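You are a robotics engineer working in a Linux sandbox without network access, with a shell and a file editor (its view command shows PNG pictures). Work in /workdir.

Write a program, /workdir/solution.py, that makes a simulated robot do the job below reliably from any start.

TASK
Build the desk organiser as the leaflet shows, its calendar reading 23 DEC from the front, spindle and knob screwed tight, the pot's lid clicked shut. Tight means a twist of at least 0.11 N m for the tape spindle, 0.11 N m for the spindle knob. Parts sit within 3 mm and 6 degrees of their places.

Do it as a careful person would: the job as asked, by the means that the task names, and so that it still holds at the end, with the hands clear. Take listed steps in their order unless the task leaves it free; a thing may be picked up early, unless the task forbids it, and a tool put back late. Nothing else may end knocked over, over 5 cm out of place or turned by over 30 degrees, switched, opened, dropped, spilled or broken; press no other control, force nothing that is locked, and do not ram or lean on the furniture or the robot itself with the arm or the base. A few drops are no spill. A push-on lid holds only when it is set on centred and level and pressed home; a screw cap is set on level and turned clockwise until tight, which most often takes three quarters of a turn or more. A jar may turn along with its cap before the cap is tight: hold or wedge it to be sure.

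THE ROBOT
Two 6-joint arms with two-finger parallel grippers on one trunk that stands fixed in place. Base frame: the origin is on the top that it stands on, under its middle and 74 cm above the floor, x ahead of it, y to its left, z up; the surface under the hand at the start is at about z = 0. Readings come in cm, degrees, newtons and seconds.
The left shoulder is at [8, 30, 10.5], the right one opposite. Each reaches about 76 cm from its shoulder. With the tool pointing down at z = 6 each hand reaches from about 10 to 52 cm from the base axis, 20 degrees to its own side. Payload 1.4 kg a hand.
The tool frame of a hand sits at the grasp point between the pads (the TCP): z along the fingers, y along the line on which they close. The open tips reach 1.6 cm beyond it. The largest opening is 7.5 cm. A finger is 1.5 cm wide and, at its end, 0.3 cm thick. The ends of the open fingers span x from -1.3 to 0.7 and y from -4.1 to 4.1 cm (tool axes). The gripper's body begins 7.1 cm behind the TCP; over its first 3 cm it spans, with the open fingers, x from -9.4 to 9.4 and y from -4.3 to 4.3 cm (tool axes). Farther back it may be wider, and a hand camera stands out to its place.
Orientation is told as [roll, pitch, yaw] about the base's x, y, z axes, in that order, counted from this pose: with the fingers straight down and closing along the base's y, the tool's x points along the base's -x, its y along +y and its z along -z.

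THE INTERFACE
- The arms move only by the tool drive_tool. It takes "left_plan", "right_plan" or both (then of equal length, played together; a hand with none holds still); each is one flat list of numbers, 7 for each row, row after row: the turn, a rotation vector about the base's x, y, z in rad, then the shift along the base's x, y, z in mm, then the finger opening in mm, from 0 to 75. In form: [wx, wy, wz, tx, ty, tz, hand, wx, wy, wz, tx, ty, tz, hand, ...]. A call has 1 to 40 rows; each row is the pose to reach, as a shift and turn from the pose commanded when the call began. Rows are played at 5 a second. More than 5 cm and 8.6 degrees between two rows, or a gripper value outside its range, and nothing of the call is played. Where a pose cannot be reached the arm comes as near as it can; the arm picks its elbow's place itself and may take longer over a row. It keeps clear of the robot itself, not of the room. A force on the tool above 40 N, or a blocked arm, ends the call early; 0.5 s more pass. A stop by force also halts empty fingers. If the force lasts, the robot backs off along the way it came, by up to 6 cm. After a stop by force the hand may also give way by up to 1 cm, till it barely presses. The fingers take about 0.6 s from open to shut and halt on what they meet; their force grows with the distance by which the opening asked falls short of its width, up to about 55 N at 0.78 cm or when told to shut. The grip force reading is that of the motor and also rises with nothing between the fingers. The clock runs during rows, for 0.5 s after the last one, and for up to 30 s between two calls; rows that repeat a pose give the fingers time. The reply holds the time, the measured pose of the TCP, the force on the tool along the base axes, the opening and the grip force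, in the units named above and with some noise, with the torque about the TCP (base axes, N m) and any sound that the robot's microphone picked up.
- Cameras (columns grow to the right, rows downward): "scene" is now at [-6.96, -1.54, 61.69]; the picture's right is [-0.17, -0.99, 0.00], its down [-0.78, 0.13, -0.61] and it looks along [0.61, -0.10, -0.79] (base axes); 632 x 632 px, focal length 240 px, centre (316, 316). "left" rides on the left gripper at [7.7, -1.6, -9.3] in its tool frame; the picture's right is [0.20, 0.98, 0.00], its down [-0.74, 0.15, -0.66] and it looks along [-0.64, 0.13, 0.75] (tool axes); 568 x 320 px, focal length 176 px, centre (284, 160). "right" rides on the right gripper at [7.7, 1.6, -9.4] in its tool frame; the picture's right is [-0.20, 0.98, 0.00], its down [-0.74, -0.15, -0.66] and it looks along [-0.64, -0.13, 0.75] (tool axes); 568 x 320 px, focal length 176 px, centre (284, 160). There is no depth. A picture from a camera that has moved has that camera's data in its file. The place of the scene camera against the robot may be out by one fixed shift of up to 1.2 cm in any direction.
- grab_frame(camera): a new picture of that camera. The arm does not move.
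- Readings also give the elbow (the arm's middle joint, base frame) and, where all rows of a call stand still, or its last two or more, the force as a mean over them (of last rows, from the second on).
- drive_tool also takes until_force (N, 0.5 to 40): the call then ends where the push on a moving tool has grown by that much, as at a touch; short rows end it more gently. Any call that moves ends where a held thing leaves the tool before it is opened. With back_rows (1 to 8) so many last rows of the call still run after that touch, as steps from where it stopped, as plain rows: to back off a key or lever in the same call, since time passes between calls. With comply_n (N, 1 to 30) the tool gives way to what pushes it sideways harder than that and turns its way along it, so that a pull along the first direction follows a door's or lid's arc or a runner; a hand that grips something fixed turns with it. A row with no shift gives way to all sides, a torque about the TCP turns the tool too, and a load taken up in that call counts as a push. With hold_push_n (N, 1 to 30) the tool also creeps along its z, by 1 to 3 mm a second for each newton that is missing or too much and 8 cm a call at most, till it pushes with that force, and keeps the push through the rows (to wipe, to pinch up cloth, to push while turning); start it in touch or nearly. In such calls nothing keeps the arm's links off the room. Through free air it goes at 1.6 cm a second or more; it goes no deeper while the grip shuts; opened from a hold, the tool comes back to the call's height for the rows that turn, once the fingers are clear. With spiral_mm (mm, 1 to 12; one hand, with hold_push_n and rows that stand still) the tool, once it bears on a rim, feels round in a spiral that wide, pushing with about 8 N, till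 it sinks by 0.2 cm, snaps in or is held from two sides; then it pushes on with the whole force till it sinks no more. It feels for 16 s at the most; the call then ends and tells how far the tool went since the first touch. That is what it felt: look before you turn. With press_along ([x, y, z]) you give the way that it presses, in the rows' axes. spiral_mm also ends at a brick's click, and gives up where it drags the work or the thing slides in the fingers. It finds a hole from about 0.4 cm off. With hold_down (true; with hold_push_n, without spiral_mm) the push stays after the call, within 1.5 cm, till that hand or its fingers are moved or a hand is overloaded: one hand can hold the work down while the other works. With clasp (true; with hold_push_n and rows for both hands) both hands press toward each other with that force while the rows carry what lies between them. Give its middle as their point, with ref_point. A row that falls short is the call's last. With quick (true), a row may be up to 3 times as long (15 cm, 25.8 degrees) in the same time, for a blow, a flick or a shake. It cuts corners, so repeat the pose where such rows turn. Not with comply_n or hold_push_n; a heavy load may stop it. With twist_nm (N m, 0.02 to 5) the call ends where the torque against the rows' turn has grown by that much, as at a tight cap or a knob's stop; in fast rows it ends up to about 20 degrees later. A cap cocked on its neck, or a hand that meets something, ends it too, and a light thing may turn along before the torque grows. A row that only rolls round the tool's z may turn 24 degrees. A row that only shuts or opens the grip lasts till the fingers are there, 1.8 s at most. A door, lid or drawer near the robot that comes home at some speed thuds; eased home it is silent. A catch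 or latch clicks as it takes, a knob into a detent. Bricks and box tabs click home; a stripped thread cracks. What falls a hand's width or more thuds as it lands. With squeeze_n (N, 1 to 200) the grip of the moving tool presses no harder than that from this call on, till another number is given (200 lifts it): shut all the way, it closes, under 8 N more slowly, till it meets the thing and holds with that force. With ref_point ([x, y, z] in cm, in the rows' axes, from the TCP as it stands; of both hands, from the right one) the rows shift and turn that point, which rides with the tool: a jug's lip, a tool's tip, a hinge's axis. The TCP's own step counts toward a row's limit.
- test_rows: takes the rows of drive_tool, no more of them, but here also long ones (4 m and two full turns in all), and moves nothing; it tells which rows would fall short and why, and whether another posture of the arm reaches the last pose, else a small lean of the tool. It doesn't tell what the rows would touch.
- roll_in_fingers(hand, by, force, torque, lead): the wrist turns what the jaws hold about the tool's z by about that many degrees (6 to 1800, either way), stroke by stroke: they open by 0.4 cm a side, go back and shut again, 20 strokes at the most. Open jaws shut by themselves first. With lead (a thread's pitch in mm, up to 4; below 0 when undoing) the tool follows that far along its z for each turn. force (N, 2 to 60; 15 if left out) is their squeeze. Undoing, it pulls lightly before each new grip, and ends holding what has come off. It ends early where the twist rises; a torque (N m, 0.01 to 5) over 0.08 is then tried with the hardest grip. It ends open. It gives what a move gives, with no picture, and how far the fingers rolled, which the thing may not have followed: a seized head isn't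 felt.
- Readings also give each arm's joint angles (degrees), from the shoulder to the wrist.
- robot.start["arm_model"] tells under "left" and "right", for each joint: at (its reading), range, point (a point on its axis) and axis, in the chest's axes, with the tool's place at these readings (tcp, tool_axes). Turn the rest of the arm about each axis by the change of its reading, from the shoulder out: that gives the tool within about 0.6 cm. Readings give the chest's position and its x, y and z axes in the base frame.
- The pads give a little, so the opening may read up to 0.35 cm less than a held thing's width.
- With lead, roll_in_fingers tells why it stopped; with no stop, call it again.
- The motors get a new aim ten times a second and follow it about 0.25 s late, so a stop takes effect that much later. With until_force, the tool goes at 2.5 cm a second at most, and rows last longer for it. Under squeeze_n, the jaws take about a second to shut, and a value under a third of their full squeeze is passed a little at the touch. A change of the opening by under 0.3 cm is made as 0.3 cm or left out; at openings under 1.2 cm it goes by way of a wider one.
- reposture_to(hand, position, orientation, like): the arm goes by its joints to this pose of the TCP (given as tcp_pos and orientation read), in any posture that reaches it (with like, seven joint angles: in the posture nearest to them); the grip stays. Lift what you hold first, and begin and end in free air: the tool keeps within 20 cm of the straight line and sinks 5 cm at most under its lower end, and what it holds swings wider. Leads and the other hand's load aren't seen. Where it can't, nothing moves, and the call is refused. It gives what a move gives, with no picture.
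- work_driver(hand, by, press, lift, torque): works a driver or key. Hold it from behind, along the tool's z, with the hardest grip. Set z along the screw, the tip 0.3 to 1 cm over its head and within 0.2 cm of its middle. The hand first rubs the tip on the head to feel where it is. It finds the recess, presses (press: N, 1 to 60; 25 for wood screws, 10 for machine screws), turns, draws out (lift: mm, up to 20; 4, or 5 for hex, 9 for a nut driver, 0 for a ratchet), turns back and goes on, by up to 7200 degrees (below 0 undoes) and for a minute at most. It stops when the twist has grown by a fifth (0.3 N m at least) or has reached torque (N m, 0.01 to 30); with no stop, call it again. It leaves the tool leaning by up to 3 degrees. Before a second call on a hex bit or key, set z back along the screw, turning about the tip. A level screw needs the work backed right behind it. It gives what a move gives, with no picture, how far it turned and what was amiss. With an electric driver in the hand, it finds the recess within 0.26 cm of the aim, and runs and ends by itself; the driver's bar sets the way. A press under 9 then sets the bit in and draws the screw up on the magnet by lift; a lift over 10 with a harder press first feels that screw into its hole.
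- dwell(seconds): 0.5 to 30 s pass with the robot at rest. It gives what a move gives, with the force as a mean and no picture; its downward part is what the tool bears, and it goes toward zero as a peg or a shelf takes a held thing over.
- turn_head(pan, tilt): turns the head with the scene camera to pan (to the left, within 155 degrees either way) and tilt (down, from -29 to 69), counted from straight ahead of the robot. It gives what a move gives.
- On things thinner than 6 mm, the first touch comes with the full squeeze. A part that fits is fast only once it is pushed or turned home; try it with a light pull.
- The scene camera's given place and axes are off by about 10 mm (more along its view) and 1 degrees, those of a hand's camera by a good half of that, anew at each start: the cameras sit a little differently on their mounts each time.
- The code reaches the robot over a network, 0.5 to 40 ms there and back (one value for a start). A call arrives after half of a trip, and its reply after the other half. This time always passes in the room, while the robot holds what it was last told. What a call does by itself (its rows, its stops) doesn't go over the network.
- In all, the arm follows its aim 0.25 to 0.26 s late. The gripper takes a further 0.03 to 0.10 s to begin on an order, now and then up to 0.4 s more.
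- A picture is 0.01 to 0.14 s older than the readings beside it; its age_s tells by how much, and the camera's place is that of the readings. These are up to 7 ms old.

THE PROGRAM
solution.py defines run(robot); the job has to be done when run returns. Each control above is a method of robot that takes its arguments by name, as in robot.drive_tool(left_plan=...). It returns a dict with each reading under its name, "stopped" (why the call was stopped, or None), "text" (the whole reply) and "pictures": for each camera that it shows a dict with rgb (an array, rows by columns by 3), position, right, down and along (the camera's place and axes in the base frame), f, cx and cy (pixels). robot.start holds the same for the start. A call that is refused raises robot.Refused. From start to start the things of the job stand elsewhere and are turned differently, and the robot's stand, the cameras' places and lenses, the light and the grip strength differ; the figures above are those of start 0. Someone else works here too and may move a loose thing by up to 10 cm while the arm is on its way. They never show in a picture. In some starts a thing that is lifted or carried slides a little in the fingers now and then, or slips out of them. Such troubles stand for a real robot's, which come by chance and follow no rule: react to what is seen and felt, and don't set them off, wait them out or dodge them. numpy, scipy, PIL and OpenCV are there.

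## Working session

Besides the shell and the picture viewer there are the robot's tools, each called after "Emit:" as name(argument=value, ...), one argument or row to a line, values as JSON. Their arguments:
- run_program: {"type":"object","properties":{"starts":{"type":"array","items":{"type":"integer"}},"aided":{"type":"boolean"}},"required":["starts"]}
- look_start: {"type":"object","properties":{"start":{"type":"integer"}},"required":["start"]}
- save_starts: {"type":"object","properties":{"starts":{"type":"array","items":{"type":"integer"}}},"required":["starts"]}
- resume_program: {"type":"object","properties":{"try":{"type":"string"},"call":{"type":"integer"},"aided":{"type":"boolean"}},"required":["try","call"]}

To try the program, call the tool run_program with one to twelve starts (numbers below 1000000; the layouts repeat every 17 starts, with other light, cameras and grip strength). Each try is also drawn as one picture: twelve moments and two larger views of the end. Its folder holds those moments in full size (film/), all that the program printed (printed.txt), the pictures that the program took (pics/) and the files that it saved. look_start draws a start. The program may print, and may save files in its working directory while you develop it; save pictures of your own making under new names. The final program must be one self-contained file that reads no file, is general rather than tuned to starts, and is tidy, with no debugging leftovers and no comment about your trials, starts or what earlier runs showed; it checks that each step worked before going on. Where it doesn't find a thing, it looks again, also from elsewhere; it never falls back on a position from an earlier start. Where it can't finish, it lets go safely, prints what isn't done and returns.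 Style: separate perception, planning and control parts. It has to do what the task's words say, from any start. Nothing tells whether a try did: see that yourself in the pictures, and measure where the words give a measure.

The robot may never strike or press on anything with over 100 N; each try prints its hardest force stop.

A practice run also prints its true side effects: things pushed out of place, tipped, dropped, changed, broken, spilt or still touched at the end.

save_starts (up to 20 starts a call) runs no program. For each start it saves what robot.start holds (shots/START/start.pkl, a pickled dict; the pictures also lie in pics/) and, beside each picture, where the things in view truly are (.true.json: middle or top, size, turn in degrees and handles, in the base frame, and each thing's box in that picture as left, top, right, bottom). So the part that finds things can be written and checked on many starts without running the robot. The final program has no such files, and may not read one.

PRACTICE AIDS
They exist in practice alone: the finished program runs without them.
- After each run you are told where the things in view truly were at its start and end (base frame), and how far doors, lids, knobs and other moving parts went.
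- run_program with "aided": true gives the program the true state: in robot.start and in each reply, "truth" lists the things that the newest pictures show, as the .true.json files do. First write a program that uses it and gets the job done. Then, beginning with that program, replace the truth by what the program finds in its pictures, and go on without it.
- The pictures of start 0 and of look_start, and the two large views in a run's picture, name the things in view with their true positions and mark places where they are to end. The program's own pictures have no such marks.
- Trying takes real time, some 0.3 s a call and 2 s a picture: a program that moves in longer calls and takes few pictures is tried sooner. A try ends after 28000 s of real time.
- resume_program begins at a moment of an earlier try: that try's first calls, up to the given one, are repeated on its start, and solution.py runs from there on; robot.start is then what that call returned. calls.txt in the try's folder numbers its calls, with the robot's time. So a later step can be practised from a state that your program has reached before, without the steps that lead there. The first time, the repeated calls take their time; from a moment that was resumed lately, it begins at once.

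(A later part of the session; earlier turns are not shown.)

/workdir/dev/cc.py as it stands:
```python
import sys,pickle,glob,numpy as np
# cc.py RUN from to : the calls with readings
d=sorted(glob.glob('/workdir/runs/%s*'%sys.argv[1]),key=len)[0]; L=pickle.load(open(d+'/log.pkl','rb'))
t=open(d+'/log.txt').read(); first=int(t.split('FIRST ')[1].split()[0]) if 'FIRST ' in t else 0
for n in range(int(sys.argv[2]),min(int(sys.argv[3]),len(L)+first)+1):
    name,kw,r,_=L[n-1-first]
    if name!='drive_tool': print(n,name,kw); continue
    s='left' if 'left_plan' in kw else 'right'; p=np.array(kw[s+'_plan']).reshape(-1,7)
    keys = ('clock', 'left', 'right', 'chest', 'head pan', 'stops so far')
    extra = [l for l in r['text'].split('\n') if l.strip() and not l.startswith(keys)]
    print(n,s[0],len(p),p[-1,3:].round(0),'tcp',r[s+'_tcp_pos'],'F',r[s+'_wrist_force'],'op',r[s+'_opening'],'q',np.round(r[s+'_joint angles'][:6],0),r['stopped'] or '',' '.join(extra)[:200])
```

```bash
cd /workdir && cat src/50_routes.py src/55_moves.py
```

```text
# ---------------------------------------------------------------------------
# Planning: free space, routes and viewpoints
# ---------------------------------------------------------------------------

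ROOM = 1.6
TALLEST_PART = 10.5
# How far the gripper goes for a radian of each joint.
LEVERS = np.array([40, 35, 30, 24, 18, 12])
PARKED = {"left": hand_pose((26, 44, 17), 35 * DEG, 8 * DEG), "right": hand_pose((6, -56, 17), -90 * DEG, 8 * DEG)}


def padded(points, pad):
    return np.c_[points, np.full(len(points), pad)]


@functools.cache
def surface_of(solid, step):
    return solid.surface(step)


def gripper_body(opening):
    """Points on the gripper, each with the padding that it needs."""
    fingers = [padded(surface_of(solid, 0.7 if solid.centre[2] > -2 else 1.3) + side * opening / 2 * Y, 0.0)
               for side, solid in FINGER_SOLIDS]
    return np.vstack(fingers + [padded(surface_of(solid, 2.4), 0.4) for solid in (RAIL, MOTOR, CAMERA_ARM)])


def loaded_body(opening, part, in_hand):
    load = [padded(apply(in_hand, surface_of(solid, 1.2)), 0.0) for solid in part.shape.solids]
    return np.vstack([gripper_body(opening)] + load)


class Space:
    """What one arm can run into; alone takes it that the other arm has made way.
    Each obstacle has the clearance that a grasp should keep from it."""

    def __init__(self, world, side, without=None, alone=False):
        self.hand = world.hands[side]
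        other_arm = [] if alone else world.arm_solids(SIDES[1 - SIDES.index(side)])
        rows = [(solid, place, 1.0, ROOM) for solid, place in other_arm + [(POST, pose())]]
        for thing in world.known():
            if thing is not without and thing.parent is not self.hand:
                pad = 0.7 if thing.name == "leaflet" or not (thing.sure or thing.fixture) else 0.0
                wish = 0.3 if thing.fixture and not pad else 0.8 if thing.seated else ROOM
                rows += [(solid, place, pad, wish) for solid, place in thing.placed_solids()]
        self.obstacles = [row[:3] for row in rows]
        self.wishes = np.array([0.3] + [row[3] for row in rows])
        self.blind = bool(world.missing())

    def gaps(self, joints, body):
        """For each posture, its height over the table and its distance from each obstacle."""
        points, tools = self.hand.frames_at(joints)
        shares = np.linspace(0.2, 1, 5)[:, None]
        links = [points[:, [i]] + shares * (points[:, [i + 1]] - points[:, [i]]) for i in (2, 3)]
        cloud = np.concatenate([apply_each(tools, body[:, :3])] + links, 1)
        pads = np.r_[body[:, 3], np.full(10, 4.5)]
        lowest = cloud[..., 2] - pads
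        gaps = np.full((len(joints), len(self.obstacles) + 1), 2 * ROOM)
        gaps[:, 0] = lowest.min(1)
        low, high = (cloud - pads[:, None]).min(1), (cloud + pads[:, None]).max(1)
        for column, (solid, place, pad) in enumerate(self.obstacles, 1):
            corners = apply(place, solid.corners)
            least, most = corners.min(0) - 2 * ROOM - pad, corners.max(0) + 2 * ROOM + pad
            near = ((high > least) & (low < most)).all(1)
            rows, columns = np.nonzero(near[:, None] & (lowest < most[2]))
            if len(rows):
                distances = solid.distance(apply(inverse(place), cloud[rows, columns])) - pads[columns] - pad
                np.minimum.at(gaps[:, column], rows, distances)
        return gaps

    def clearance(self, joints, body):
        """For each posture, its clearance and how little a route should like it."""
        gaps = self.gaps(joints, body)
        clearance = np.minimum(gaps.min(1), gaps[:, 0] - TALLEST_PART * self.blind)
        return clearance, 0.5 * np.maximum(2 * ROOM - clearance, 0) ** 2 + 0.3 * np.maximum(TALLEST_PART + ROOM - gaps[:, 0], 0)

    def room_to_open(self, opening):
        """The nearest posture in which the fingers can safely take another opening."""
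        here, change = self.hand.joints, abs(opening - self.hand.opening)
        body = np.vstack([gripper_body(width) for width in np.linspace(self.hand.opening, opening, 2 + int(change))])
        postures = np.vstack([here, self.waypoints(here, here, 12, np.random.default_rng(0))])
        lack = np.maximum(0.8 - self.gaps(postures, body).min(1), 0)
        return postures[(np.linalg.norm((postures - here) * LEVERS, axis=1) + 100 * lack).argmin()]

    def waypoints(self, start, end, count, random):
        """Postures above and between two others; where the wrist can bend no farther, the tool leans outward."""
        chain = self.hand.chain
        shifts = random.normal(0, 0.4, (count, 3))
        shifts[:6], shifts[:, 2] = 0, 1
        shifts *= np.r_[1.5, 3, 5, 7, 10, 13, random.uniform(2, 16, count - 6)][:, None]
        a, b = (chain.solve(shifted(chain.forward(joints), shifts)) for joints in (start, end))
        middles = a + random.uniform(0, 1, (count, 6)) * (b - a)
        middles += random.normal((0, -8, 4, 0, 0, 0), (5, 12, 12, 8, 8, 15), (count, 6)) * DEG
        return np.clip(np.vstack([a, b, middles]), chain.LOW + DEG, chain.HIGH - DEG)

    def route(self, start, end, body, count=24):
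        """The postures and clearances along a safe way, or None. Legs are checked once they look best."""
        if self.gaps(end[None], body).min() < -0.2:
            return None
        nodes = np.vstack([start, end, self.waypoints(start, end, count, np.random.default_rng(count))])
        clearance, dislike = self.clearance(nodes, body)

        def needed(joints):
            away = np.linalg.norm((joints[:, None] - nodes[:2]) * LEVERS, axis=2)
            return np.minimum((clearance[:2] - 0.15 + 0.1 * np.maximum(away - 8, 0)).min(1), ROOM)

        lengths = np.linalg.norm((nodes[:, None] - nodes) * LEVERS, axis=2)
        weights = np.where(clearance >= needed(nodes), 1 + dislike, math.inf)
        costs, legs = (lengths + 1e-6) * (weights[:, None] + weights) / 2 + 1, {}
        while len(legs) < 25 * count:
            _, before = dijkstra(costs, indices=0, return_predecessors=True)
            if before[1] < 0:
                break
            way = [(before[1], 1)]
            while way[0][0]:
                way.insert(0, (before[way[0][0]], way[0][0]))
            if all(leg in legs for leg in way):
                return [np.concatenate(column) for column in zip(*(legs[leg] for leg in way))]
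            for a, b in set(way) - set(legs):
                joints = np.linspace(nodes[a], nodes[b], 2 + int(lengths[a, b] / 1.5))
                gaps, dislikes = self.clearance(joints, body)
                legs[a, b] = joints, gaps
                costs[a, b] = lengths[a, b] * (1 + dislikes.mean()) + 1 if (gaps >= needed(joints)).all() else math.inf
        return self.route(start, end, body, 3 * count) if count < 70 else None


def reach_cost(hand, joints):
    margin = hand.chain.margin(joints)
    return np.where(margin > DEG, 3 * DEG / np.maximum(margin, DEG), math.inf)


def next_sight(world, part, busy):
    """A thing that is still in doubt and the point to look at for it, or None twice."""
    here = world.hands[busy or "right"].pose[:3, 3]
    sights = [(thing, thing.pose[:3, 3]) for thing in world.known()
              if not (thing.fixture or thing.holder or thing.sure and (thing.legible or thing is not part))]
    for thing in world.missing():
        near = np.exp(-0.5 * (np.linalg.norm(world.ground - world.likely_place(thing), axis=1) / 13) ** 2)
        chance = (near + 0.01) * np.exp(-world.searched) ** 0.7
        spread = np.exp(-(np.linalg.norm(world.ground[:, None] - world.ground, axis=2) / 8) ** 2)
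        sights.append((thing, world.ground[(spread @ chance).argmax()]))
    return min(sights, key=lambda sight: norm(sight[1] - here), default=(None, None))


def plan_view(world, thing, target, earlier, busy):
    """An arm and its posture for a close look at a point, unlike the earlier camera places."""
    shapes = np.array(list(itertools.product(np.arange(-180, 180, 15) * DEG, (0, 5, 11), (4 * DEG, 14 * DEG, 28 * DEG))))
    yaws, backs, leans = shapes.T
    spots = target * [1, 1, 0] - backs[:, None] * (rot_z(yaws) @ X) + 15.5 * Z
    tools, options = hand_pose(spots, yaws, leans), []
    for side, hand in world.hands.items():
        if world.load_of(hand):
            continue
        joints = hand.joints_for(tools)
        cameras = tools @ world.cameras[side].local
        sight = target - cameras[:, :3, 3]
        costs = reach_cost(hand, joints) + np.linalg.norm(sight, axis=1) / 4 + 1.5 * (side != busy)
        costs += np.linalg.norm((joints - hand.joints) * LEVERS, axis=1) / 40
        costs += 8 * np.maximum(0.85 - (unit(sight) * cameras[:, :3, 2]).sum(1), 0)
        if thing.known and thing.kind.round and not thing.legible:
            costs -= 15 * abs(unit(sight) @ thing.pose[:3, 2])
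        if thing.known and thing.kind.slots and thing.was_sure:
            costs -= 8 * abs(unit(sight) @ thing.pose[:3, 1])
        for place in earlier:
            costs += 6 * np.exp(-(np.linalg.norm(cameras[:, :3, 3] - place, axis=1) / 8) ** 2)
        options += [(costs[i], side, joints[i], tools[i]) for i in np.argsort(costs)[:40] if costs[i] < math.inf]
    spaces, best = {side: Space(world, side, alone=True) for side in SIDES}, (math.inf, None, None)
    for cost, side, joints, tool in sorted(options, key=lambda row: row[0]):
        if cost < best[0] and spaces[side].gaps(joints[None], gripper_body(WIDEST)).min() > ROOM:
            cost += 8 * world.hidden_share(side, tool, target, WIDEST)
            best = min(best, (cost, side, joints), key=lambda row: row[0])
    return best[1:]
# ---------------------------------------------------------------------------
# Planning: grasps, and the moves that bring a part to its seat
# ---------------------------------------------------------------------------

PICK_GAP, TIGHT_GAP, RELEASE_GAP = 0.7, 0.35, 0.2
REGRASP_COST = 6.0
# grasp is the tool's pose in the part's axes, and opening that of the fingers round the part's width.
# spot is the part's pose on the table, or None for its seat, where it is to be turned by spin.
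Move = collections.namedtuple("Move", "side grasp width opening spin spot")


@functools.cache
def grasps_of(kind):
    """Tool poses in a part's axes, the width between the pads in each, and its cost."""
    rows = []
    for grip in kind.grips:
        first = X if grip.closing @ Z else -Z
        for angle in np.arange(-180, 180, 7.5):
            along = rot(grip.closing * angle * DEG) @ first
            rotation = np.c_[np.cross(grip.closing, along), grip.closing, along]
            rows += [(pose(point - depth * along, rotation), grip.width, 0.4 * i + 0.8 * k)
                     for i, point in enumerate(grip.points) for k, depth in enumerate(grip.depths)
                     if abs(angle) <= grip.lean]
    return [np.array(column) for column in zip(*rows)]


def way_out(tool):
    """The most upward direction in which open fingers can leave what is between them."""
    return unit(Z - tool[:3, 1] * tool[2, 1])


def way_out_length(part, place, tool):
    """How far the open fingers have to go to be clear of the part."""
    top = apply(place, part.shape.corners)[:, 2].max()
    return max(top + 1.0 - apply(tool, 1.6 * Z)[2], 2.0)


def screw_stroke(world, side, part, grasp, sense):
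    """The postures along the longest stroke that an arm can make round a part on its stud."""
    hand, seat = world.hands[side], seat_pose(world, part)
    angles = sense * np.arange(48) * 5 * DEG
    heights = seat_error(world, part)[0][2] + PITCH * np.minimum(angles, 0) / (2 * math.pi)
    spins = rot_z(yaw_of(inverse(seat) @ hand.pose @ inverse(grasp)) + angles)
    joints = hand.joints_for(seat @ pose(heights[:, None] * Z, spins) @ grasp)
    margins = hand.chain.margin(joints)
    gaps = Space(world, side, part).gaps(joints, gripper_body(part.shape.size[0] + 2 * PICK_GAP)).min(1)
    free = (margins >= min(4 * DEG, margins[0])) & (gaps >= min(0.3, gaps[0] - 0.2))
    return np.vstack([hand.joints, joints[1:max(2, np.r_[free, False].argmin())]])


def free_spots(world, part):
    """Poses in which the part could be put down on flat, open ground."""
    points = grid_points((13, 46), (-62, 24), 3.0)
    radius = part.shape.radius
    around = world.floor((points[:, None] + circle(radius + 1, sides=12)).reshape(-1, 2)).reshape(len(points), -1)
    floors = world.floor(points)
    room = np.linalg.norm(points[:, None] - [hand.chain.foot[:2] for hand in world.hands.values()], axis=2).min(1) - 12
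    for thing in world.known():
        if thing is not part and thing.name not in ("tray", "rack"):
            level = apply(inverse(thing.pose), np.c_[points, floors + 1])
            room = np.minimum(room, thing.shape.distance(level) - radius)
    merit = np.where((np.ptp(np.c_[around, floors], axis=1) < 0.1) & (room > 1.5), np.minimum(room, 7), -math.inf)
    merit -= 0.06 * sum(np.linalg.norm(points - place[:2, 3], axis=1) for place in (part.pose, seat_pose(world, part)))
    attitudes = []
    for rest, turn in itertools.product(part.kind.rests, [UPRIGHT] if part.kind.round else part.kind.turns):
        if abs(rest @ turn @ part.shape.size)[2] < 5 or part.kind.round:
            attitudes += [rot_z(yaw * DEG) @ rest @ turn for yaw in range(0, 360 if part.kind.round else part.kind.period, 15)]
    attitudes = np.reshape(attitudes, (-1, 3, 3))
    heights = -(attitudes[:, 2] @ part.shape.corners.T).min(1)
    spots = []
    while len(spots) < 12 and merit.max() > -math.inf:
        best = merit.argmax()
        spots.append(pose(np.r_[points[best], floors[best]] + heights[:, None] * Z, attitudes))
        merit[np.linalg.norm(points - points[best], axis=1) < 7] = -math.inf
    return np.reshape(spots, (-1, 4, 4))


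class MovePlanner:
    """Searches for the cheapest chain of picks and placings, with either arm, from where a part
    lies to its seat. Costs are rough at first, and are made exact only along the best chain."""

    def __init__(self, world, part, gap):
        self.world, self.part, self.kind, self.gap = world, part, part.kind, gap
        self.grasps, self.widths, self.preferences = grasps_of(part.kind)
        if part.holder:
            self.grasps = np.concatenate([inverse(part.local)[None], self.grasps])
            self.widths, self.preferences = np.r_[part.held_width + 0.1, self.widths], np.r_[0, self.preferences]
        self.spaces = {side: Space(world, side, part, alone=True) for side in SIDES}
        self.places, self.roles = np.zeros((0, 4, 4)), np.zeros(0, str)
        self.costs, self.exact = np.zeros((0, 2 * len(self.grasps))), set()
        self.add(part.pose @ self.kind.spins, "source")
        if part.holder:
            held = (0, len(self.grasps) * (part.holder is world.hands[SIDES[1]]))
            self.costs[:] = math.inf
            self.costs[held], self.exact = 0.0, {held}
        self.add(seat_pose(world, part) @ self.kind.spins, "seat")

    def add(self, places, role):
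        upward = np.einsum("pi,gij->pgj", places[:, 2], self.grasps)
        down, cant = -upward[..., 2], abs(upward[..., 1])
        bottoms = (places[:, 2, :3] @ self.part.shape.corners.T).min(1) + places[:, 2, 3]
        lowest = (upward[..., :3] @ GRIPPER_PROFILE.T).min(-1) + upward[..., 3]
        fit = (down > 0.3) & (cant < 0.4) & (lowest > bottoms[:, None] + 0.15)
        if role == "seat" and self.kind.fastening:
            fit &= self.grasps[:, 2, 2] < -0.993
        rows, columns = np.nonzero(fit)
        tools = places[rows] @ self.grasps[columns]
        costs = np.full((len(places), 2, len(self.grasps)), math.inf)
        for index, side in enumerate(SIDES):
            hand = self.world.hands[side]
            joints = hand.joints_for(tools)
            reach = reach_cost(hand, joints) + 5 * (role == "seat" and self.kind.fastening == "screw") * (joints[:, 5] > 0)
            costs[:, index][fit] = reach + (np.arccos(down[fit].clip(-1, 1)) / (25 * DEG)) ** 2 + 4 * cant[fit]
        costs += self.preferences / 2
        self.places, self.roles = np.concatenate([self.places, places]), np.r_[self.roles, [role] * len(places)]
        self.costs = np.vstack([self.costs, costs.reshape(-1, self.costs.shape[1])])

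    def column(self, column):
        index, grasp = divmod(column, len(self.grasps))
        return SIDES[index], self.grasps[grasp], self.widths[grasp]

    def crowding(self, row, column):
        """The cost of what stands near the gripper on its way in and out."""
        side, grasp, width = self.column(column)
        space, place, seat = self.spaces[side], self.places[row], self.roles[row] == "seat"
        tool = place @ grasp
        length = max(way_out_length(self.part, place, tool), seat * (self.kind.entry + 2.0))
        joints = space.hand.joints_for(shifted(tool, np.linspace(0, length, 6)[:, None] * way_out(tool)))
        opening = min(width + 2 * (RELEASE_GAP if seat else self.gap), WIDEST)
        body = gripper_body(opening)
        gaps = space.gaps(joints, body).min(0)
        own = (self.part.shape.distance(apply(grasp, body[:, :3])) - body[:, 3]).min()
        if min(gaps.min(), own) < (0.0 if seat else 0.1) or space.hand.chain.margin(joints).min() < DEG / 2:
            return math.inf
        hidden_share = self.world.hidden_share(side, shifted(tool, length * Z), place[:3, 3], opening, self.part)
        return 0.6 * np.maximum(1 / (gaps + 0.05) - 1 / space.wishes, 0).sum() + 3 * hidden_share

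    def cheapest(self):
        """The cost of the best chain by the present costs, and its links: from, column, to."""
        ahead, stages = np.where(self.roles == "seat", 0.0, math.inf), []
        for _ in range(3 if "spot" in self.roles else 1):
            landing = self.costs + np.where(self.roles == "source", math.inf, ahead)[:, None]
            total = self.costs + landing.min(0) + REGRASP_COST
            stages.append((total.argmin(1), landing.argmin(0)))
            ahead = np.where(self.roles == "seat", 0.0, total.min(1))
        row = np.where(self.roles == "source", ahead, math.inf).argmin()
        cost, chain = ahead[row], []
        for columns, rows in reversed(stages):
            if cost < math.inf and self.roles[row] != "seat":
                chain.append((row, columns[row], rows[columns[row]]))
                row = chain[-1][2]
        return cost, chain

    def search(self, rounds):
        for _ in range(rounds):
            cost, chain = self.cheapest()
            rough = {(row, column) for start, column, end in chain for row in (start, end)} - self.exact
            if not rough:
                return cost, chain
            for entry in rough:
                self.costs[entry] += self.crowding(*entry)
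            self.exact |= rough
        unchecked = np.ones(self.costs.shape, bool)
        unchecked[tuple(zip(*self.exact))] = False
        kept, self.costs = self.costs, np.where(unchecked, math.inf, self.costs)
        best, self.costs = self.cheapest(), kept
        return best

    def first_move(self):
        """The move to make now, or None."""
        cost, chain = self.search(400)
        if cost > 2 * REGRASP_COST + 6 and not self.part.seated:
            self.add(free_spots(self.world, self.part), "spot")
            cost, chain = self.search(300)
        if cost == math.inf:
            return None
        start, column, end = chain[0]
        side, grasp, width = self.column(column)
        spin, opening = self.kind.spins[start], min(width + 2 * self.gap, WIDEST)
        if self.roles[end] == "spot":
            return Move(side, spin @ grasp, width, opening, None, self.places[end] @ inverse(spin))
        return Move(side, spin @ grasp, width, opening, self.kind.spins[end - len(self.kind.spins)] @ inverse(spin), None)


def plan_move(world, part):
    """The next move for a part, or None; where there is little room the fingers open less widely."""
    return MovePlanner(world, part, PICK_GAP).first_move() or MovePlanner(world, part, TIGHT_GAP).first_move()
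```

```bash
cd /workdir && cat runs/016_start24/calls.txt | cut -c1-260 | tail -12; cd dev; python3 cc.py 016_start24 50 58 | cut -c1-400; echo; cat ../runs/016_start27/log.txt | head -60; cat ../src/35_belief.py
```

```text
45 114.8 s drive_tool
46 114.8 s grab_frame
47 116.4 s drive_tool
48 128.3 s drive_tool
49 132.5 s drive_tool
50 132.5 s grab_frame
51 134.0 s drive_tool
52 145.6 s drive_tool
53 149.7 s drive_tool
54 149.8 s grab_frame
55 151.3 s drive_tool
56 157.1 s drive_tool
50 grab_frame {'camera': 'right'}
51 r 1 [0. 0. 0. 0.] tcp [21.74, -27.9, 6.22] F [0.5, 0.1, 0.0] op 2.48 q [ 25. -28.   0. 140.  68.  91.]  
52 r 33 [-12.  -2.  -4.   0.] tcp [20.49, -28.17, 5.89] F [2.1, -1.6, -0.3] op 2.5 q [ -6. -31.   0. 142.  70.  93.]  
53 r 17 [10.  2.  3. 40.] tcp [21.68, -27.86, 6.32] F [1.4, 1.5, 0.2] op 4.0 q [ 25. -28.   0. 140.  68.  91.]  
54 grab_frame {'camera': 'right'}
55 r 1 [0. 0. 0. 0.] tcp [21.49, -27.98, 6.28] F [0.9, 0.3, 0.8] op 2.45 q [ 25. -28.   0. 140.  69.  91.]  
56 r 33 [-12.  -3.  -4.   0.] tcp [21.18, -28.74, 6.07] F [-0.6, 0.3, 0.2] op 2.45 q [  8. -15.   0. 133.  63.  92.]  

  look 7 scene spindle:missing, pink roll?, green roll?, blue roll:missing, knob:missing, teal divider?, orange divider?, yellow divider?, white divider?, teal cube?:illegible, orange cube?:illegible, month bar?, pot?, lid?, teal cup?, orange cup?:illegible, yellow cup?:illegible
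  view spindle [ 23.  -54.    2.5] right
  look 9 right spindle:missing, pink roll?, green roll?, knob?, teal divider?, orange divider?, yellow divider?, white divider?, teal cube?:illegible, orange cube?:illegible, month bar?, lid?, orange cup?:illegible, yellow cup:missing:illegible
  view spindle [ 20.  -45.    2.5] right
  look 11 right pink roll?, green roll?, knob?, teal divider?, orange divider?, yellow divider?, white divider?, teal cube?:illegible, orange cube?:illegible, month bar?, orange cup:illegible, yellow cup:missing:illegible
  view green roll [ 20.91 -41.21   1.55] right
  look 13 right knob?, teal divider?, orange divider?, yellow divider?, white divider?, teal cube?:illegible, orange cube?:illegible, month bar?, orange cup:illegible, yellow cup:illegible
  view knob [ 39.47 -65.05   0.76] right
  look 15 right teal divider?, orange divider?, yellow divider?, white divider?, teal cube?:illegible, orange cube?:illegible, month bar?, yellow cup:illegible
  view teal cube [36.75 -9.81  1.8 ] right
  look 17 right teal divider?, orange divider?, yellow divider?, white divider?, orange cube?:illegible, month bar?, yellow cup:illegible
  view orange cube [26.34 18.82  3.39] right
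  look 19 right teal divider?, orange divider:missing, yellow divider:missing, white divider?, month bar:illegible, yellow cup:illegible
  view teal divider [23.99 31.65  5.15] left
  look 22 left orange divider?, white divider?, month bar?:illegible, yellow cup:illegible
  view white divider [29.99 31.57  2.9 ] left
  look 24 left spindle:missing, green roll?, teal cube?:illegible, month bar?:illegible, pot:missing, teal cup:illegible, yellow cup:missing:illegible
  view teal cube [ 37.08 -10.07   1.79] left
  look 26 left spindle?, month bar?:illegible, pot:illegible, lid?, teal cup:illegible, yellow cup:missing:illegible
  view yellow cup [ 41.  -45.    2.5] right
  look 29 right spindle?, month bar?:illegible, pot:illegible, lid:missing
  view month bar [ 29.4  -45.67   1.6 ] right
  look 31 right month bar:missing:illegible, pot:illegible
  view month bar [ 17.  -42.    2.5] right
  look 33 right month bar?:illegible
  view month bar [ 24.8  -34.78   0.81] right
  look 35 right month bar?:illegible
  look 37 scene green roll?, month bar?, pot?, teal cup?, orange cup?:illegible, yellow cup?:illegible
  view green roll [ 20.99 -41.46   0.76] right
  look 39 right month bar?, teal cup?, orange cup:illegible, yellow cup:illegible
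  view teal cup [ 36.36 -47.06   5.32] right
  look 41 right month bar?, orange cup:illegible, yellow cup:illegible
  view month bar [19.04 19.    2.96] right
  look 43 right month bar:illegible, orange cup:illegible, yellow cup:illegible
MOVE call 43 cpu 21 spindle right [ 33.1 -51.5   4.6] lean0 yaw-70 -> [29.2 -5.4  5.8] lean0 yaw150 seat
  look 45 right month bar:illegible, yellow cup:illegible
  pick spindle seen True [ 0.   -0.01  0.  ] [0.04 0.01 0.  ]
  settle [-0.06 -0.04  0.73] [-0.36 -0.33  0.17]
  settle [ 0.08 -0.1   0.64] [-0.39 -0.63  0.13]
  settle [-0.01  0.04 -0.1 ] [-0.03  0.01 -0.09]
  settle [-0.02  0.04 -0.27] [ 0.35  0.25 -0.02]
  settle [-0.02  0.01 -0.05] [ 0.16  0.23 -0.13]
  gripped 2.5 2.6
  grasped None
  merits [0.76]
  look 54 right month bar:illegible, yellow cup:illegible
  held True False [-0.    0.    0.05  0.02 -0.12 -0.  ] [-0.15  0.16  3.22]
  look 55 right orange divider:missing, yellow cup:illegible
  held True False [-0.01  0.01  0.07  0.03 -0.15 -0.  ] [-0.18  0.15  3.23]
  SETBACK something has moved
  view orange divider [35.  33.   2.5] left
  look 59 left yellow cup:illegible
MOVE call 59 cpu 22 spindle right [  6.  -55.9  17. ] lean8 yaw-90 -> [29.3 -5.4  5.7] lean0 yaw150 seat
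  merits [0.76]
  look 63 right yellow cup:illegible
  held True False [-0.01  0.01  0.07  0.03 -0.17 -0.  ] [0.05 0.12 2.89]
  look 64 right orange divider:missing, yellow cup:illegible
  held True False [-0.01  0.02  0.07  0.06 -0.17  0.  ] [0.02 0.12 2.9 ]
  SETBACK something has moved
  view orange divider [35.  33.   2.5] left
# ---------------------------------------------------------------------------
# Perception: one Kalman filter over the arms' errors, the cameras and the things
# ---------------------------------------------------------------------------


def doubt(level, height, tilt, spin, place=None):
    """A pose covariance from spreads in cm and degrees; with a place, in that pose's own axes."""
    covariance = np.diag([level, level, height, tilt * DEG, tilt * DEG, spin * DEG]) ** 2
    if place is None:
        return covariance
    turn = np.kron(np.eye(2), place[:3, :3])
    return turn.T @ covariance @ turn


class Belief:
    """The joint covariance of all estimates."""

    def __init__(self):
        self.covariance = np.zeros((0, 0))
        self.members = []

    def enrol(self, member, covariance):
        size = len(self.covariance)
        at = slice(size, size + len(covariance))
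        self.covariance = np.pad(self.covariance, (0, len(covariance)))
        self.covariance[at, at] = covariance
        self.members.append(member)
        return at

    def blank(self):
        return np.zeros((6, len(self.covariance)))

    def spread(self, slopes):
        return slopes @ self.covariance @ slopes.T

    def fade(self, at, keep, covariance):
        """Keeps a share of what is known about one estimate, and adds new doubt."""
        self.covariance[at] *= np.reshape(keep, (-1, 1))
        self.covariance[:, at] *= keep
        self.covariance[at, at] += covariance

    def redefine(self, at, slopes):
        rows = slopes @ self.covariance
        self.covariance[at], self.covariance[:, at] = rows, rows.T
        self.covariance[at, at] = rows @ slopes.T

    def absorb(self, slopes, information, wish):
        """Takes in a measurement of a pose, given in information form."""
        cross = self.covariance @ slopes.T
        gain = cross @ np.linalg.inv(np.eye(6) + information @ slopes @ cross)
        self.covariance -= gain @ information @ cross.T
        self.covariance = (self.covariance + self.covariance.T) / 2
        step = gain @ wish
        for member in self.members:
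            member.correct(step[member.at])


class Frame:
    """An estimated pose, given in the axes of a parent frame or of the table."""

    def __init__(self, belief, local, covariance, parent=None):
        self.belief, self.local, self.parent = belief, local, parent
        self.at = belief.enrol(self, covariance)

    @property
    def pose(self):
        return self.local if self.parent is None else self.parent.pose @ self.local

    def correct(self, step):
        self.local = nudged(self.local, step)

    def slopes(self):
        slopes = self.belief.blank() if self.parent is None else adjoint(inverse(self.local)) @ self.parent.slopes()
        slopes[:, self.at] += np.eye(6)
        return slopes

    def attach(self, parent):
        """From now on the frame moves with another parent."""
        local, slopes = (self.pose, self.slopes()) if parent is None else relation(parent, self)
        self.belief.redefine(self.at, slopes)
        self.local, self.parent = local, parent

    def loosen(self, covariance):
        self.belief.fade(self.at, 1.0, covariance)

    def restart(self, local, covariance, parent=None):
        self.local, self.parent = local, parent
        self.belief.fade(self.at, 0.0, covariance)


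def relation(observer, frame):
    """The pose of a frame in an observer's axes, and its slopes."""
    local = inverse(observer.pose) @ frame.pose
    return local, frame.slopes() - adjoint(inverse(local)) @ observer.slopes()


def trailing(start, aims, play):
    """The course of something that follows some aims with play to either side."""
    return np.array(list(itertools.accumulate(aims, lambda at, aim: min(max(at, aim - play), aim + play), initial=start)))


class Hand:
    """Where the fingers truly are: the motors' readings, plus the joints' offsets, their sag
    under gravity and their slack, on a foot that may stand a little askew. Each motor trails its
    command by friction, and the turret, which no weight preloads, trails its motor by backlash."""

    FRICTION = np.array([0.15, 0.24, 0.2, 0.16, 0.22, 0.22]) * DEG
    BACKLASH = np.array([0.1, 0.0, 0.0, 0.0, 0.0, 0.0]) * DEG
    OFFSET = np.array([1.0, 1.0, 1.0, 2.5, 2.5, 2.5]) * DEG
    SAG = np.array([0.0, 0.05, 0.03, 0.7, 1.0, 0.2]) * DEG
    SAG_DOUBT = np.array([0.03, 0.05, 0.05, 0.5, 0.6, 0.4]) * DEG
    SLACK = np.array([0.1, 0.05, 0.06, 0.1, 0.1, 0.1]) * DEG
    FOOT = np.array([0.7, 0.7, 0.4, 0.7 * DEG, 0.7 * DEG, 0.3 * DEG])
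    MASSES = np.array([1.5, 1.0, 0.4, 0.4, 0.7])

    def __init__(self, belief, chain, reading):
        self.belief, self.chain = belief, chain
        self.errors = np.r_[np.zeros(6), self.SAG, np.zeros(12)]
        self.at = belief.enrol(self, np.diag(np.r_[self.OFFSET, self.SAG_DOUBT, self.SLACK, self.FOOT]) ** 2)
        self.slack = slice(self.at.start + 12, self.at.start + 18)
        self.opening, self.finger_fits = WIDEST, 0
        self.joints = self.reading = chain.solve(reading)
        self.follow(reading)

    def load(self, joints):
        """The torque of the arm's weight on each joint, in N m."""
        points, axes, tool = self.chain.frames(joints)
        ends = np.stack([points[..., 4, :], tool[..., :3, :] @ (-3.5, 0, -8, 1)], -2)
        centres = np.concatenate([(points[..., 1:4, :] + points[..., 2:5, :]) / 2, ends], -2)
        carried = np.triu(np.ones((6, 5)), -1) * self.MASSES
        levers = carried @ centres - carried.sum(1, keepdims=True) * points
        return (np.cross(levers, -0.098 * Z) * axes).sum(-1)

    def bend(self, load):
        return self.errors[:6] + self.errors[6:12] * load + self.errors[12:18]

    def follow(self, tool, commands=()):
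        """Takes in a reading of the tool's pose; the farther a joint went, the less is known of its slack."""
        reading = self.chain.solve(tool)
        motor = trailing(self.reading[0], [joints[0] for joints in commands], self.FRICTION[0])
        motor += np.linspace(0, reading[0] - motor[-1], len(motor))
        joints = np.r_[trailing(self.joints[0], np.r_[motor, reading[0]], self.BACKLASH[0])[-1], reading[1:]]
        keep = np.exp(-0.03 - (abs(joints - self.joints) + 0.1 * abs(joints - self.joints).max()) / DEG)
        self.errors[12:18] *= keep
        self.belief.fade(self.slack, keep, np.diag(self.SLACK ** 2 * (1 - keep ** 2)))
        self.reading, self.joints = reading, joints
        self.torques = self.load(joints) + (joints - reading) / self.BACKLASH[0]
        self.correct(0.0)

    def strain(self):
        """A push on the tool bends the arm by an amount that is not known."""
        self.belief.fade(self.slack, 1.0, np.diag((self.SLACK + np.array([0.1, 0.1, 0.1, 0.3, 0.3, 0.2]) * DEG) ** 2))

    def correct(self, step):
        self.errors = self.errors + step
        foot = pose(self.chain.foot)
        self.stand = nudged(foot, self.errors[18:]) @ inverse(foot)
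        points, axes, tool = self.chain.frames(self.joints + self.bend(self.torques))
        self.points, self.axes = apply(self.stand, points), axes @ self.stand[:3, :3].T
        self.pose = self.stand @ tool

    def slopes(self):
        turn = self.pose[:3, :3]
        joints = np.c_[np.cross(self.axes, self.pose[:3, 3] - self.points) @ turn, self.axes @ turn].T
        foot = adjoint(inverse(self.pose) @ self.stand @ pose(self.chain.foot))
        slopes = self.belief.blank()
        slopes[:, self.at] = np.c_[joints, joints * self.torques, joints, foot]
        return slopes

    def joints_for(self, tool):
        """The readings at which the fingers truly have this pose."""
        joints = self.chain.solve(inverse(self.stand) @ tool)
        return joints - self.bend(self.load(joints - self.errors[:6]))

    def frames_at(self, joints):
        """Where the joints and the fingers truly are at these readings."""
        points, _, tool = self.chain.frames(joints + self.bend(self.load(joints)))
        return apply(self.stand, points), self.stand @ tool
```

```bash
cd /workdir && cat src/40_world.py
```

```text
# ---------------------------------------------------------------------------
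# Perception: finding the things and keeping track of them
# ---------------------------------------------------------------------------

SIDES = ("left", "right")
WORK_AREA = ((8, 58), (-72, 46))
LINKS = [prism(circle(5.0, sides=8), -4, length + 4) for length in (10.7, 26.4, 25.2, 7.4)]
POST = prism(circle(6.5, sides=8), 0, 70)
# A part is in its seat when it is this near to it.
SEAT_PLAY = 0.25


def tool_reading(reply, side):
    turn = Rotation.from_euler("xyz", reply[f"{side}_orientation"], degrees=True).as_matrix()
    return pose(reply[f"{side}_tcp_pos"], turn @ TOOL_DOWN)


def camera_reading(picture):
    left, _, right = np.linalg.svd(np.c_[picture["right"], picture["down"], picture["along"]])
    return pose(picture["position"], left @ right)


def grid_points(xs, ys, step):
    return np.mgrid[xs[0]:xs[1]:step, ys[0]:ys[1]:step].reshape(2, -1).T


def seat_pose(world, part):
    seat, carrier = world.base.pose @ part.kind.seat, world.things[part.kind.carrier]
    if carrier is not world.base:
        seat = shifted(seat, (carrier.pose - seat_pose(world, carrier))[:3, 3] * [1, 1, 0])
    return seat


def seat_error(world, part):
    """The shift and the angle by which a part is off its seat."""
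    local = inverse(seat_pose(world, part)) @ part.pose
    turns = Rotation.from_matrix((local @ part.kind.spins)[:, :3, :3]).magnitude()
    return local[:3, 3], angle_between(local[:3, 2], Z) if part.kind.round else turns.min()


class Thing(Frame):
    """A piece of the kit in the world. It has a pose only while it is known."""

    def __init__(self, belief, kind):
        super().__init__(belief, np.eye(4), np.zeros((6, 6)))
        self.kind, self.name, self.shape = kind, kind.name, kind.shape
        self.fixture = kind.seat is None
        self.placed = self.sure = self.was_sure = self.strayed = self.seated = self.fastened = False
        self.held_width, self.origin = 0.0, None
        self.misses = 0
        self.seen = -1
        self.turn, self.votes = 0, np.zeros(len(kind.turns))

    @property
    def known(self):
        return self.placed and (not self.seated or self.parent.known)

    @property
    def holder(self):
        return self.parent if isinstance(self.parent, Hand) else None

    @property
    def done(self):
        return self.seated and self.sure and (self.fastened or not self.kind.fastening)

    def found(self, place, covariance, parent):
        self.restart(place, covariance, parent)
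        self.placed, self.sure, self.seated, self.misses = True, False, False, 0
        self.turn, self.votes = 0, -0.2 * np.array([turn[2, 2] < 0.5 for turn in self.kind.turns])

    def detach(self):
        self.attach(None)
        self.sure = self.seated = False

    def lose(self):
        self.detach()
        self.placed = False

    def unsettle(self):
        """The thing may have been disturbed."""
        self.detach()
        self.loosen(doubt(0.2, 0.2, 3, 0 if self.kind.round else 3))

    def dropped(self):
        self.lose()
        self.strayed = True

    def doubted(self):
        """Several looks have not settled the matter: any attitude may be the true one."""
        self.strayed = True
        if self.known and not self.sure:
            self.lose()

    def play(self, grasp, slide, across, cant, swing):
        """The covariance of the part between the pads, from spreads in cm and degrees."""
        slopes = adjoint(grasp) * [slide, across, slide, cant * DEG, swing * DEG, cant * DEG]
        slopes[5] *= not self.kind.round
        return slopes @ slopes.T

    def placed_solids(self):
        place = self.pose
        return [(solid, place) for solid in self.shape.solids]

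    @property
    def legible(self):
        """Whether it is settled which way round the thing lies."""
        return len(self.votes) == 1 or np.diff(np.sort(self.votes))[-1] > 0.6

    def read_prints(self, view, place, blockers):
        """Lets each face in view vote on which way round the thing lies."""
        kind, half = self.kind, self.shape.size / 2
        first = place @ pose(rotation=kind.turns[self.turn].T)
        for name, (normal, right, up) in FACES.items():
            sizes = abs(right) @ half - 0.1, abs(up) @ half - 0.1
            across, along = np.mgrid[-sizes[0]:sizes[0]:0.15, -sizes[1]:sizes[1]:0.15].reshape(2, -1, 1)
            local = normal * half + across * right + along * up
            if kind.round:
                local = local[np.hypot(local[:, 0], local[:, 1]) < half[0] - 0.05]
            points = apply(first, local)
            if not len(points) or not view.shows(points).all():
                continue
            sharpness = -unit(points.mean(0)) @ first[:3, :3] @ normal * view.focal / points[:, 2].mean()
            clear = ~hidden(points, blockers)
            if sharpness < 2 or clear.mean() < 0.8:
                continue
            seen = view.sample(view.balanced, view.project(points[None, clear]))[0] + 0.05
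            seen = seen.max(1) / seen.max(1).mean() if kind.round else seen.min(1) / seen.min(1).mean()
            self.votes += min(1, (sharpness / 4.5) ** 2) * np.array(
                [self.likeness(seen, local[clear] @ turn, normal @ turn) for turn in kind.turns])
        best = int(self.votes.argmax())
        if best != self.turn:
            change = kind.turns[self.turn].T @ kind.turns[best]
            slopes = self.belief.blank()
            slopes[:, self.at] = np.kron(np.eye(2), change.T)
            self.belief.redefine(self.at, slopes)
            self.local, self.turn = self.local @ pose(rotation=change), best

    def likeness(self, seen, local, normal):
        name, (_, right, up) = max(FACES.items(), key=lambda face: face[1][0] @ normal)
        if name not in self.kind.prints:
            return 0.8 * math.exp(-(seen.std() / 0.2) ** 2)
        at = 39.5 + np.array([-local @ up, local @ right]) / PRINT_GRAIN
        expected = ndimage.map_coordinates(self.kind.prints[name], at, order=1)
        trend, both = np.c_[local @ up, local @ right, np.ones(len(local))], np.c_[seen, expected]
        seen, expected = (both - trend @ np.linalg.lstsq(trend, both)[0]).T
        return -math.log(1.02 - max(0.0, seen @ expected / (norm(expected) * norm(seen) + 1e-9)) ** 2)


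class World:
    """What is known of the hands, the cameras and the things on the table."""

    def __init__(self, start):
        self.belief = Belief()
        self.hands, self.mounts, self.cameras, self.whites = {}, {}, {}, {}
        for side in SIDES:
            reading = tool_reading(start, side)
            self.hands[side] = Hand(self.belief, Chain(start["arm_model"][side]["point"][0]), reading)
            self.mounts[side] = inverse(reading) @ camera_reading(start["pictures"][side])
            self.cameras[side] = Frame(self.belief, self.mounts[side], doubt(0.6, 0.6, 0.5, 0.5), self.hands[side])
        self.cameras["scene"] = Frame(self.belief, camera_reading(start["pictures"]["scene"]), doubt(0.8, 1.3, 1, 1))
        self.things = {kind.name: Thing(self.belief, kind) for kind in FIXTURES + PARTS}
        self.base = self.things["base"]
        self.ground = np.insert(grid_points(*WORK_AREA, 3.0), 2, 2.5, axis=1)
        self.searched = np.zeros(len(self.ground))
        self.looks = 0

    def read(self, reply, moved, commands):
        for side, hand in self.hands.items():
            hand.follow(tool_reading(reply, side), commands if side == moved else ())
            hand.opening = reply[f"{side}_opening"]

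    def grasped(self, part, hand, grasp):
        """The pads have centred the part between them, and it now moves with the hand."""
        part.origin = part.pose
        grasp = nudged(grasp, difference(part.pose @ grasp, hand.pose) * [1, 0, 1, 0, 1, 0])
        part.restart(inverse(grasp), part.play(grasp, 0.08, 0.03, 0.7, 1.5), hand)
        part.seated, part.fastened, part.held_width = False, False, hand.opening

    def load_of(self, hand):
        return next((thing for thing in self.things.values() if thing.parent is hand), None)

    def lodge(self, part):
        """The part is in its seat, which holds it in place; a screw can be anywhere along its thread."""
        kind, seat = part.kind, seat_pose(self, part)
        local = inverse(seat) @ part.pose
        yaw = yaw_of(local) - (0 if kind.round else wrap(yaw_of(local), 2 * math.pi / len(kind.spins)))
        place = seat @ pose(local[2, 3] * (kind.proud > 0) * Z, rot_z(yaw))
        covariance = doubt(0.1 if kind.threaded else 0.04, 0.06, 0.5, 0 if kind.round else 0.7)
        part.restart(inverse(self.base.pose) @ place, covariance, self.base)
        part.seated = True

    def review(self, part):
        """Notes whether the part sits in its seat."""
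        if not part.holder:
            shift, angle = seat_error(self, part)
            part.fastened &= shift[2] < SEAT_PLAY
            if max(norm(shift[:2]), shift[2] - part.kind.proud) > SEAT_PLAY or angle > 5 * DEG:
                part.attach(None)
                part.seated = False
            elif not part.seated:
                self.lodge(part)

    def known(self):
        return [thing for thing in self.things.values() if thing.known]

    def missing(self):
        return [thing for thing in self.things.values() if not thing.placed]

    def arm_solids(self, side):
        hand = self.hands[side]
        links = [(link, pose(start, rot_between(Z, end - start)))
                 for link, start, end in zip(LINKS, hand.points, hand.points[1:])]
        return links + [(solid, hand.pose @ place) for solid, place in gripper_solids(hand.opening)]

    def floor(self, points):
        """The height of the table or board under each of some points."""
        heights = np.zeros(len(points))
        for thing in self.known():
            if thing.fixture and thing.name != "leaflet":
                local = apply(inverse(thing.pose), np.c_[points[:, :2], heights * 0])
                for solid in thing.shape.solids:
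                    inside = (abs(local - solid.centre) < np.ptp(solid.corners, axis=0) / 2)[:, :2].all(1)
                    heights[inside] = np.maximum(heights[inside], solid.corners[:, 2].max())
        return heights

    def at_rest(self, thing, place):
        """The pose, covariance and parent to begin with for a thing that may be at a place.
        A slot of the rack holds it closely; across a board's edge it may lean."""
        if thing.fixture:
            return place, doubt(1.2, 0.01, 0.5 if thing.name == "leaflet" else 0.02, 4, place), None
        for slot in thing.kind.slots:
            if norm(difference(self.things["rack"].pose @ slot, place)) < 0.3:
                return slot, doubt(0.04, 0.02, 0.3, 0.4), self.things["rack"]
        corners = apply(place, thing.shape.corners)
        around = corners + 0.8 * unit((corners - place[:3, 3]) * [1, 1, 0])
        floors = self.floor(np.vstack([around, place[:3, 3]]))
        flat = abs(floors - corners[:, 2].min()).max() < 0.15
        covariance = doubt(0.6, 0.06 if flat else 0.4, 1.0 if flat else 9.0, 9, place)
        if thing.kind.round:
            covariance[5], covariance[:, 5] = 0, 0
        return place, covariance, None

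    def hidden_share(self, side, tool, target, opening, without=None):
        """How much of the place round a point the hand's camera would not see from a tool pose."""
        back = inverse(tool @ self.cameras[side].local)
        solids = [(solid, tool @ place) for solid, place in gripper_solids(opening)]
        for thing in self.known():
            if thing is not without and not thing.fixture and norm((thing.pose[:3, 3] - target)[:2]) > 2:
                solids += thing.placed_solids()
        points = apply(back, target + np.c_[circle(1.8, sides=8), np.zeros(8)])
        return hidden(points, [(solid, back @ place, 0.0) for solid, place in solids]).mean()

    # Tracking

    def see(self, camera, picture, things=None):
        """Takes in what one picture shows of some things, or of all."""
        view = View(camera, picture, self.whites.get(camera))
        self.whites[camera] = view.white
        self.looks += 1
        if camera in SIDES:
            hand = self.hands[camera]
            hand.follow(camera_reading(picture) @ inverse(self.mounts[camera]))
            if hand.opening > 3.5 and hand.finger_fits < 8 and not self.load_of(hand):
                fit = self.fit(view, hand, finger_shape(hand.opening), [])
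                if fit.quality > 0.8:
                    self.accept(view, hand, fit, 0.04, 0.1)
                    hand.finger_fits += 1
        for thing in sorted(things or self.known(), key=lambda t: (t is not self.base, not t.fixture, -t.seen)):
            if thing.known:
                self.track(view, thing)
        return view

    def blockers(self, view, thing):
        back = inverse(self.cameras[view.camera].pose)
        rows = [(solid, back @ place, 0.15) for side in SIDES for solid, place in self.arm_solids(side)]
        for other in self.known():
            if other is not thing:
                margin = -0.1 if other.fixture or other.seated else 0.05
                rows += [(solid, back @ place, margin) for solid, place in other.placed_solids()]
        return rows

    def fit(self, view, frame, shape, blockers, extra=0.0):
        camera = self.cameras[view.camera]
        expected, slopes = relation(camera, frame)
        covariance = self.belief.spread(slopes) + extra + doubt(0.02, 0.02, 0.05, 0.05)
        return Fit(view, shape, expected, covariance, camera.pose[2, :3], blockers)

    def accept(self, view, frame, fit, shift_error, turn_error):
        """Takes in a fit, allowing for errors that its edges share."""
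        _, slopes = relation(self.cameras[view.camera], frame)
        trust = np.linalg.inv(np.eye(6) + fit.information @ doubt(shift_error, shift_error, turn_error, turn_error))
        self.belief.absorb(slopes, trust @ fit.information, trust @ fit.wish)

    def confirm(self, view, thing, fit, blockers):
        error = norm(fit.place[:3, 3]) * (0.0006 if thing is self.base else 0.0012)
        error *= 4 if thing.name == "leaflet" else 1
        self.accept(view, thing, fit, error, error / thing.shape.radius / DEG * 1.5)
        thing.seen, thing.misses = self.looks, 0
        thing.sure |= view.camera in SIDES and fit.quality > 0.8 and fit.share > 0.45 and fit.length > 70
        thing.was_sure |= thing.sure
        if thing.kind.prints and not thing.seated:
            thing.read_prints(view, fit.place, blockers)

    def track(self, view, thing):
        """Follows a thing that should be in view; one that is plainly not there is lost."""
        place = inverse(self.cameras[view.camera].pose) @ thing.pose
        if not view.shows(apply(place, thing.shape.edges[::8, :3])).any():
            return
        blockers = self.blockers(view, thing)
        fit = self.fit(view, thing, thing.shape, blockers)
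        if fit.length < 40:
            return
        if thing.holder and fit.quality < 0.85 and self.notice_slide(view, thing, fit, blockers):
            return
        if fit.quality > 0.72:
            self.confirm(view, thing, fit, blockers)
        elif fit.share > 0.3 and (not thing.seated or self.base.seen == self.looks):
            self.retrieve(view, thing, fit, blockers)

    def notice_slide(self, view, part, plain, blockers):
        """Tries whether a held part has slid down between the pads."""
        slide = doubt(0.15, 0.7, 0, 0, part.pose) + part.play(inverse(part.local), 0, 0, 0.5, 4)
        fit = self.fit(view, part, part.shape, blockers, slide)
        slid = fit.quality > max(0.72, plain.quality + 0.15) and norm(fit.step[:3] - plain.step[:3]) > 0.35
        if slid:
            part.loosen(slide)
            self.confirm(view, part, fit, blockers)
        return slid

    def retrieve(self, view, thing, failed, blockers):
        """Tries whether a thing has only shifted a little. A part that is done is not readily doubted."""
        if thing.done and (thing.kind.threaded or failed.quality > 0.6):
            return
        if thing.fixture:
            shift = doubt(0.6, 0.05, 0.1, 2, thing.pose)
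        else:
            shift = doubt(0.5, 0.4, 7, 0 if thing.kind.round else 8)
        fit = self.fit(view, thing, thing.shape, blockers, shift)
        sunk = thing.seated and not thing.kind.proud and seat_error(self, thing)[0][2] + fit.step[2] < -0.12
        if fit.quality > max(0.8, failed.quality + 0.15) and fit.share > 0.3 and not sunk:
            thing.loosen(shift)
            self.confirm(view, thing, fit, blockers)
        elif max(fit.quality, failed.quality) < 0.55 and failed.share > 0.5 and not (thing.holder or thing.fastened):
            thing.misses += 2 if failed.length > 120 else 1
            if thing.misses >= (4 if thing.fixture or thing.seated else 2):
                thing.lose()
                self.searched *= 0

    # Searching

    def search(self, view):
        """Looks in one picture for the things that are missing, the large ones first."""
        for thing in sorted(self.missing(), key=lambda t: (not t.fixture, t.name == "leaflet", -t.shape.radius)):
            if thing.fixture or all(other.known for other in self.things.values() if other.fixture):
                self.find(view, thing)
        points = apply(inverse(self.cameras[view.camera].pose), self.ground)
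        clear = view.shows(points, 12)
        clear[clear] = ~hidden(points[clear], self.blockers(view, None))
        self.searched += clear * (view.focal / np.linalg.norm(points, axis=1) / 5) ** 2

    def likely_place(self, thing):
        """Where a missing thing was last seen, else the board on which it comes."""
        board = self.things[thing.kind.board]
        return thing.pose[:3, 3] if thing.was_sure else board.pose[:3, 3] if board.known else self.ground.mean(0)

    def cover(self, view, thing):
        """The pixels that something known already explains."""
        back = inverse(self.cameras[view.camera].pose)
        solids = self.arm_solids("left") + self.arm_solids("right")
        for other in self.known():
            if thing.fixture or not other.fixture or other.name == "leaflet":
                solids += other.placed_solids()
        mask = np.zeros(view.rgb.shape[:2], np.uint8)
        for solid, place in solids:
            corners = apply(back @ place, solid.corners)
            if (corners[:, 2] > 1).mean() > 0.6:
                cv2.fillConvexPoly(mask, view.hull(corners), 1, shift=4)
        return mask > 0

    def attitudes(self, thing):
        """The places to try for a thing: rotations, each with its positions."""
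        kind = thing.kind
        if thing.fixture:
            half = {"tray": (-72, -10), "rack": (5, 46)}.get(thing.name, (-35, 20))
            spots = grid_points((38, 62) if thing.name == "leaflet" else (15, 48), half, 1.5)
            yaws = np.arange(-174, 181, 6) if thing is self.base else np.arange(-30, 31, 6)
            return [(rot_z(yaw * DEG), np.c_[spots, np.zeros(len(spots))]) for yaw in yaws]
        spots = grid_points(*WORK_AREA, 0.4 if kind.key_colour == "metal" else 0.8)
        floors, rows = self.floor(spots), []
        for rest in kind.rests + kind.falls * thing.strayed:
            places = np.c_[spots, floors - (thing.shape.corners @ rest[2]).min()]
            yaws = [0] if kind.round and rest is UPRIGHT else np.arange(0, kind.period, 15)
            rows += [(rot_z(yaw * DEG) @ rest, places) for yaw in yaws]
        homes = [self.things["rack"].pose @ slot for slot in kind.slots]
        if thing.was_sure:
            homes.append(seat_pose(self, thing))
        return rows + [(home[:3, :3], home[None, :3, 3]) for home in homes]

    def candidates(self, view, thing):
        """The few poses at which the thing's colour best fills its outline."""
        kind, back = thing.kind, inverse(self.cameras[view.camera].pose)
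        covered = self.cover(view, thing)
        signs = (view.match(kind.key_colour) * ~covered).astype(np.float32)
        middle = kind.key_corners.mean(0)
        inner = middle + (kind.key_corners[np.linspace(0, len(kind.key_corners) - 1, 8).astype(int)] - middle) * 0.7
        outer = middle + (inner - middle) * 2.2
        rough = []
        for rotation, places in self.attitudes(thing):
            places = places[view.shows(apply(back, places + rotation @ middle))]
            for chunk in np.array_split(places, len(places) // 30000 + 1) if len(places) else ():
                inside, outside = (view.sample(signs, view.project(apply(back, chunk[:, None] + points @ rotation.T)))
                                   for points in (inner, outer))
                scores = inside.mean(1) - 0.7 * outside.mean(1)
                rough += [(scores[i], pose(chunk[i], rotation)) for i in np.argsort(-scores)[:60] if scores[i] > 0.15]
        rough = [place for _, place in sorted(rough, key=lambda row: -row[0])[:400]]
        fills = [view.fill(kind.key_colour, apply(back @ place, kind.key_corners), covered) for place in rough]
        chosen = []
        for index in np.argsort(fills)[::-1]:
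            if fills[index] < 0.25 or len(chosen) == 6:
                break
            gaps = [difference(rough[index], other) for other in chosen]
            near = [gap for gap in gaps if norm(gap[:3]) < 5]
            if len(near) < 3 and all(norm(gap[:3]) > 2 or norm(gap[3:]) > 0.5 for gap in near):
                chosen.append(rough[index])
        return chosen, covered

    def find(self, view, thing):
        places, covered = self.candidates(view, thing)
        blockers, best = self.blockers(view, thing), None
        for place in places:
            estimate = self.at_rest(thing, place)
            thing.restart(*estimate)
            fit = self.fit(view, thing, thing.shape, blockers)
            fill = view.fill(thing.kind.key_colour, apply(fit.place, thing.kind.key_corners), covered)
            merit = fit.quality + 0.5 * fill
            if fit.quality > 0.7 and fit.share > 0.4 and fill > 0.3 and (best is None or merit > best[0]):
                best = merit, estimate, fit
        if best:
            thing.found(*best[1])
            self.confirm(view, thing, best[2], blockers)
```

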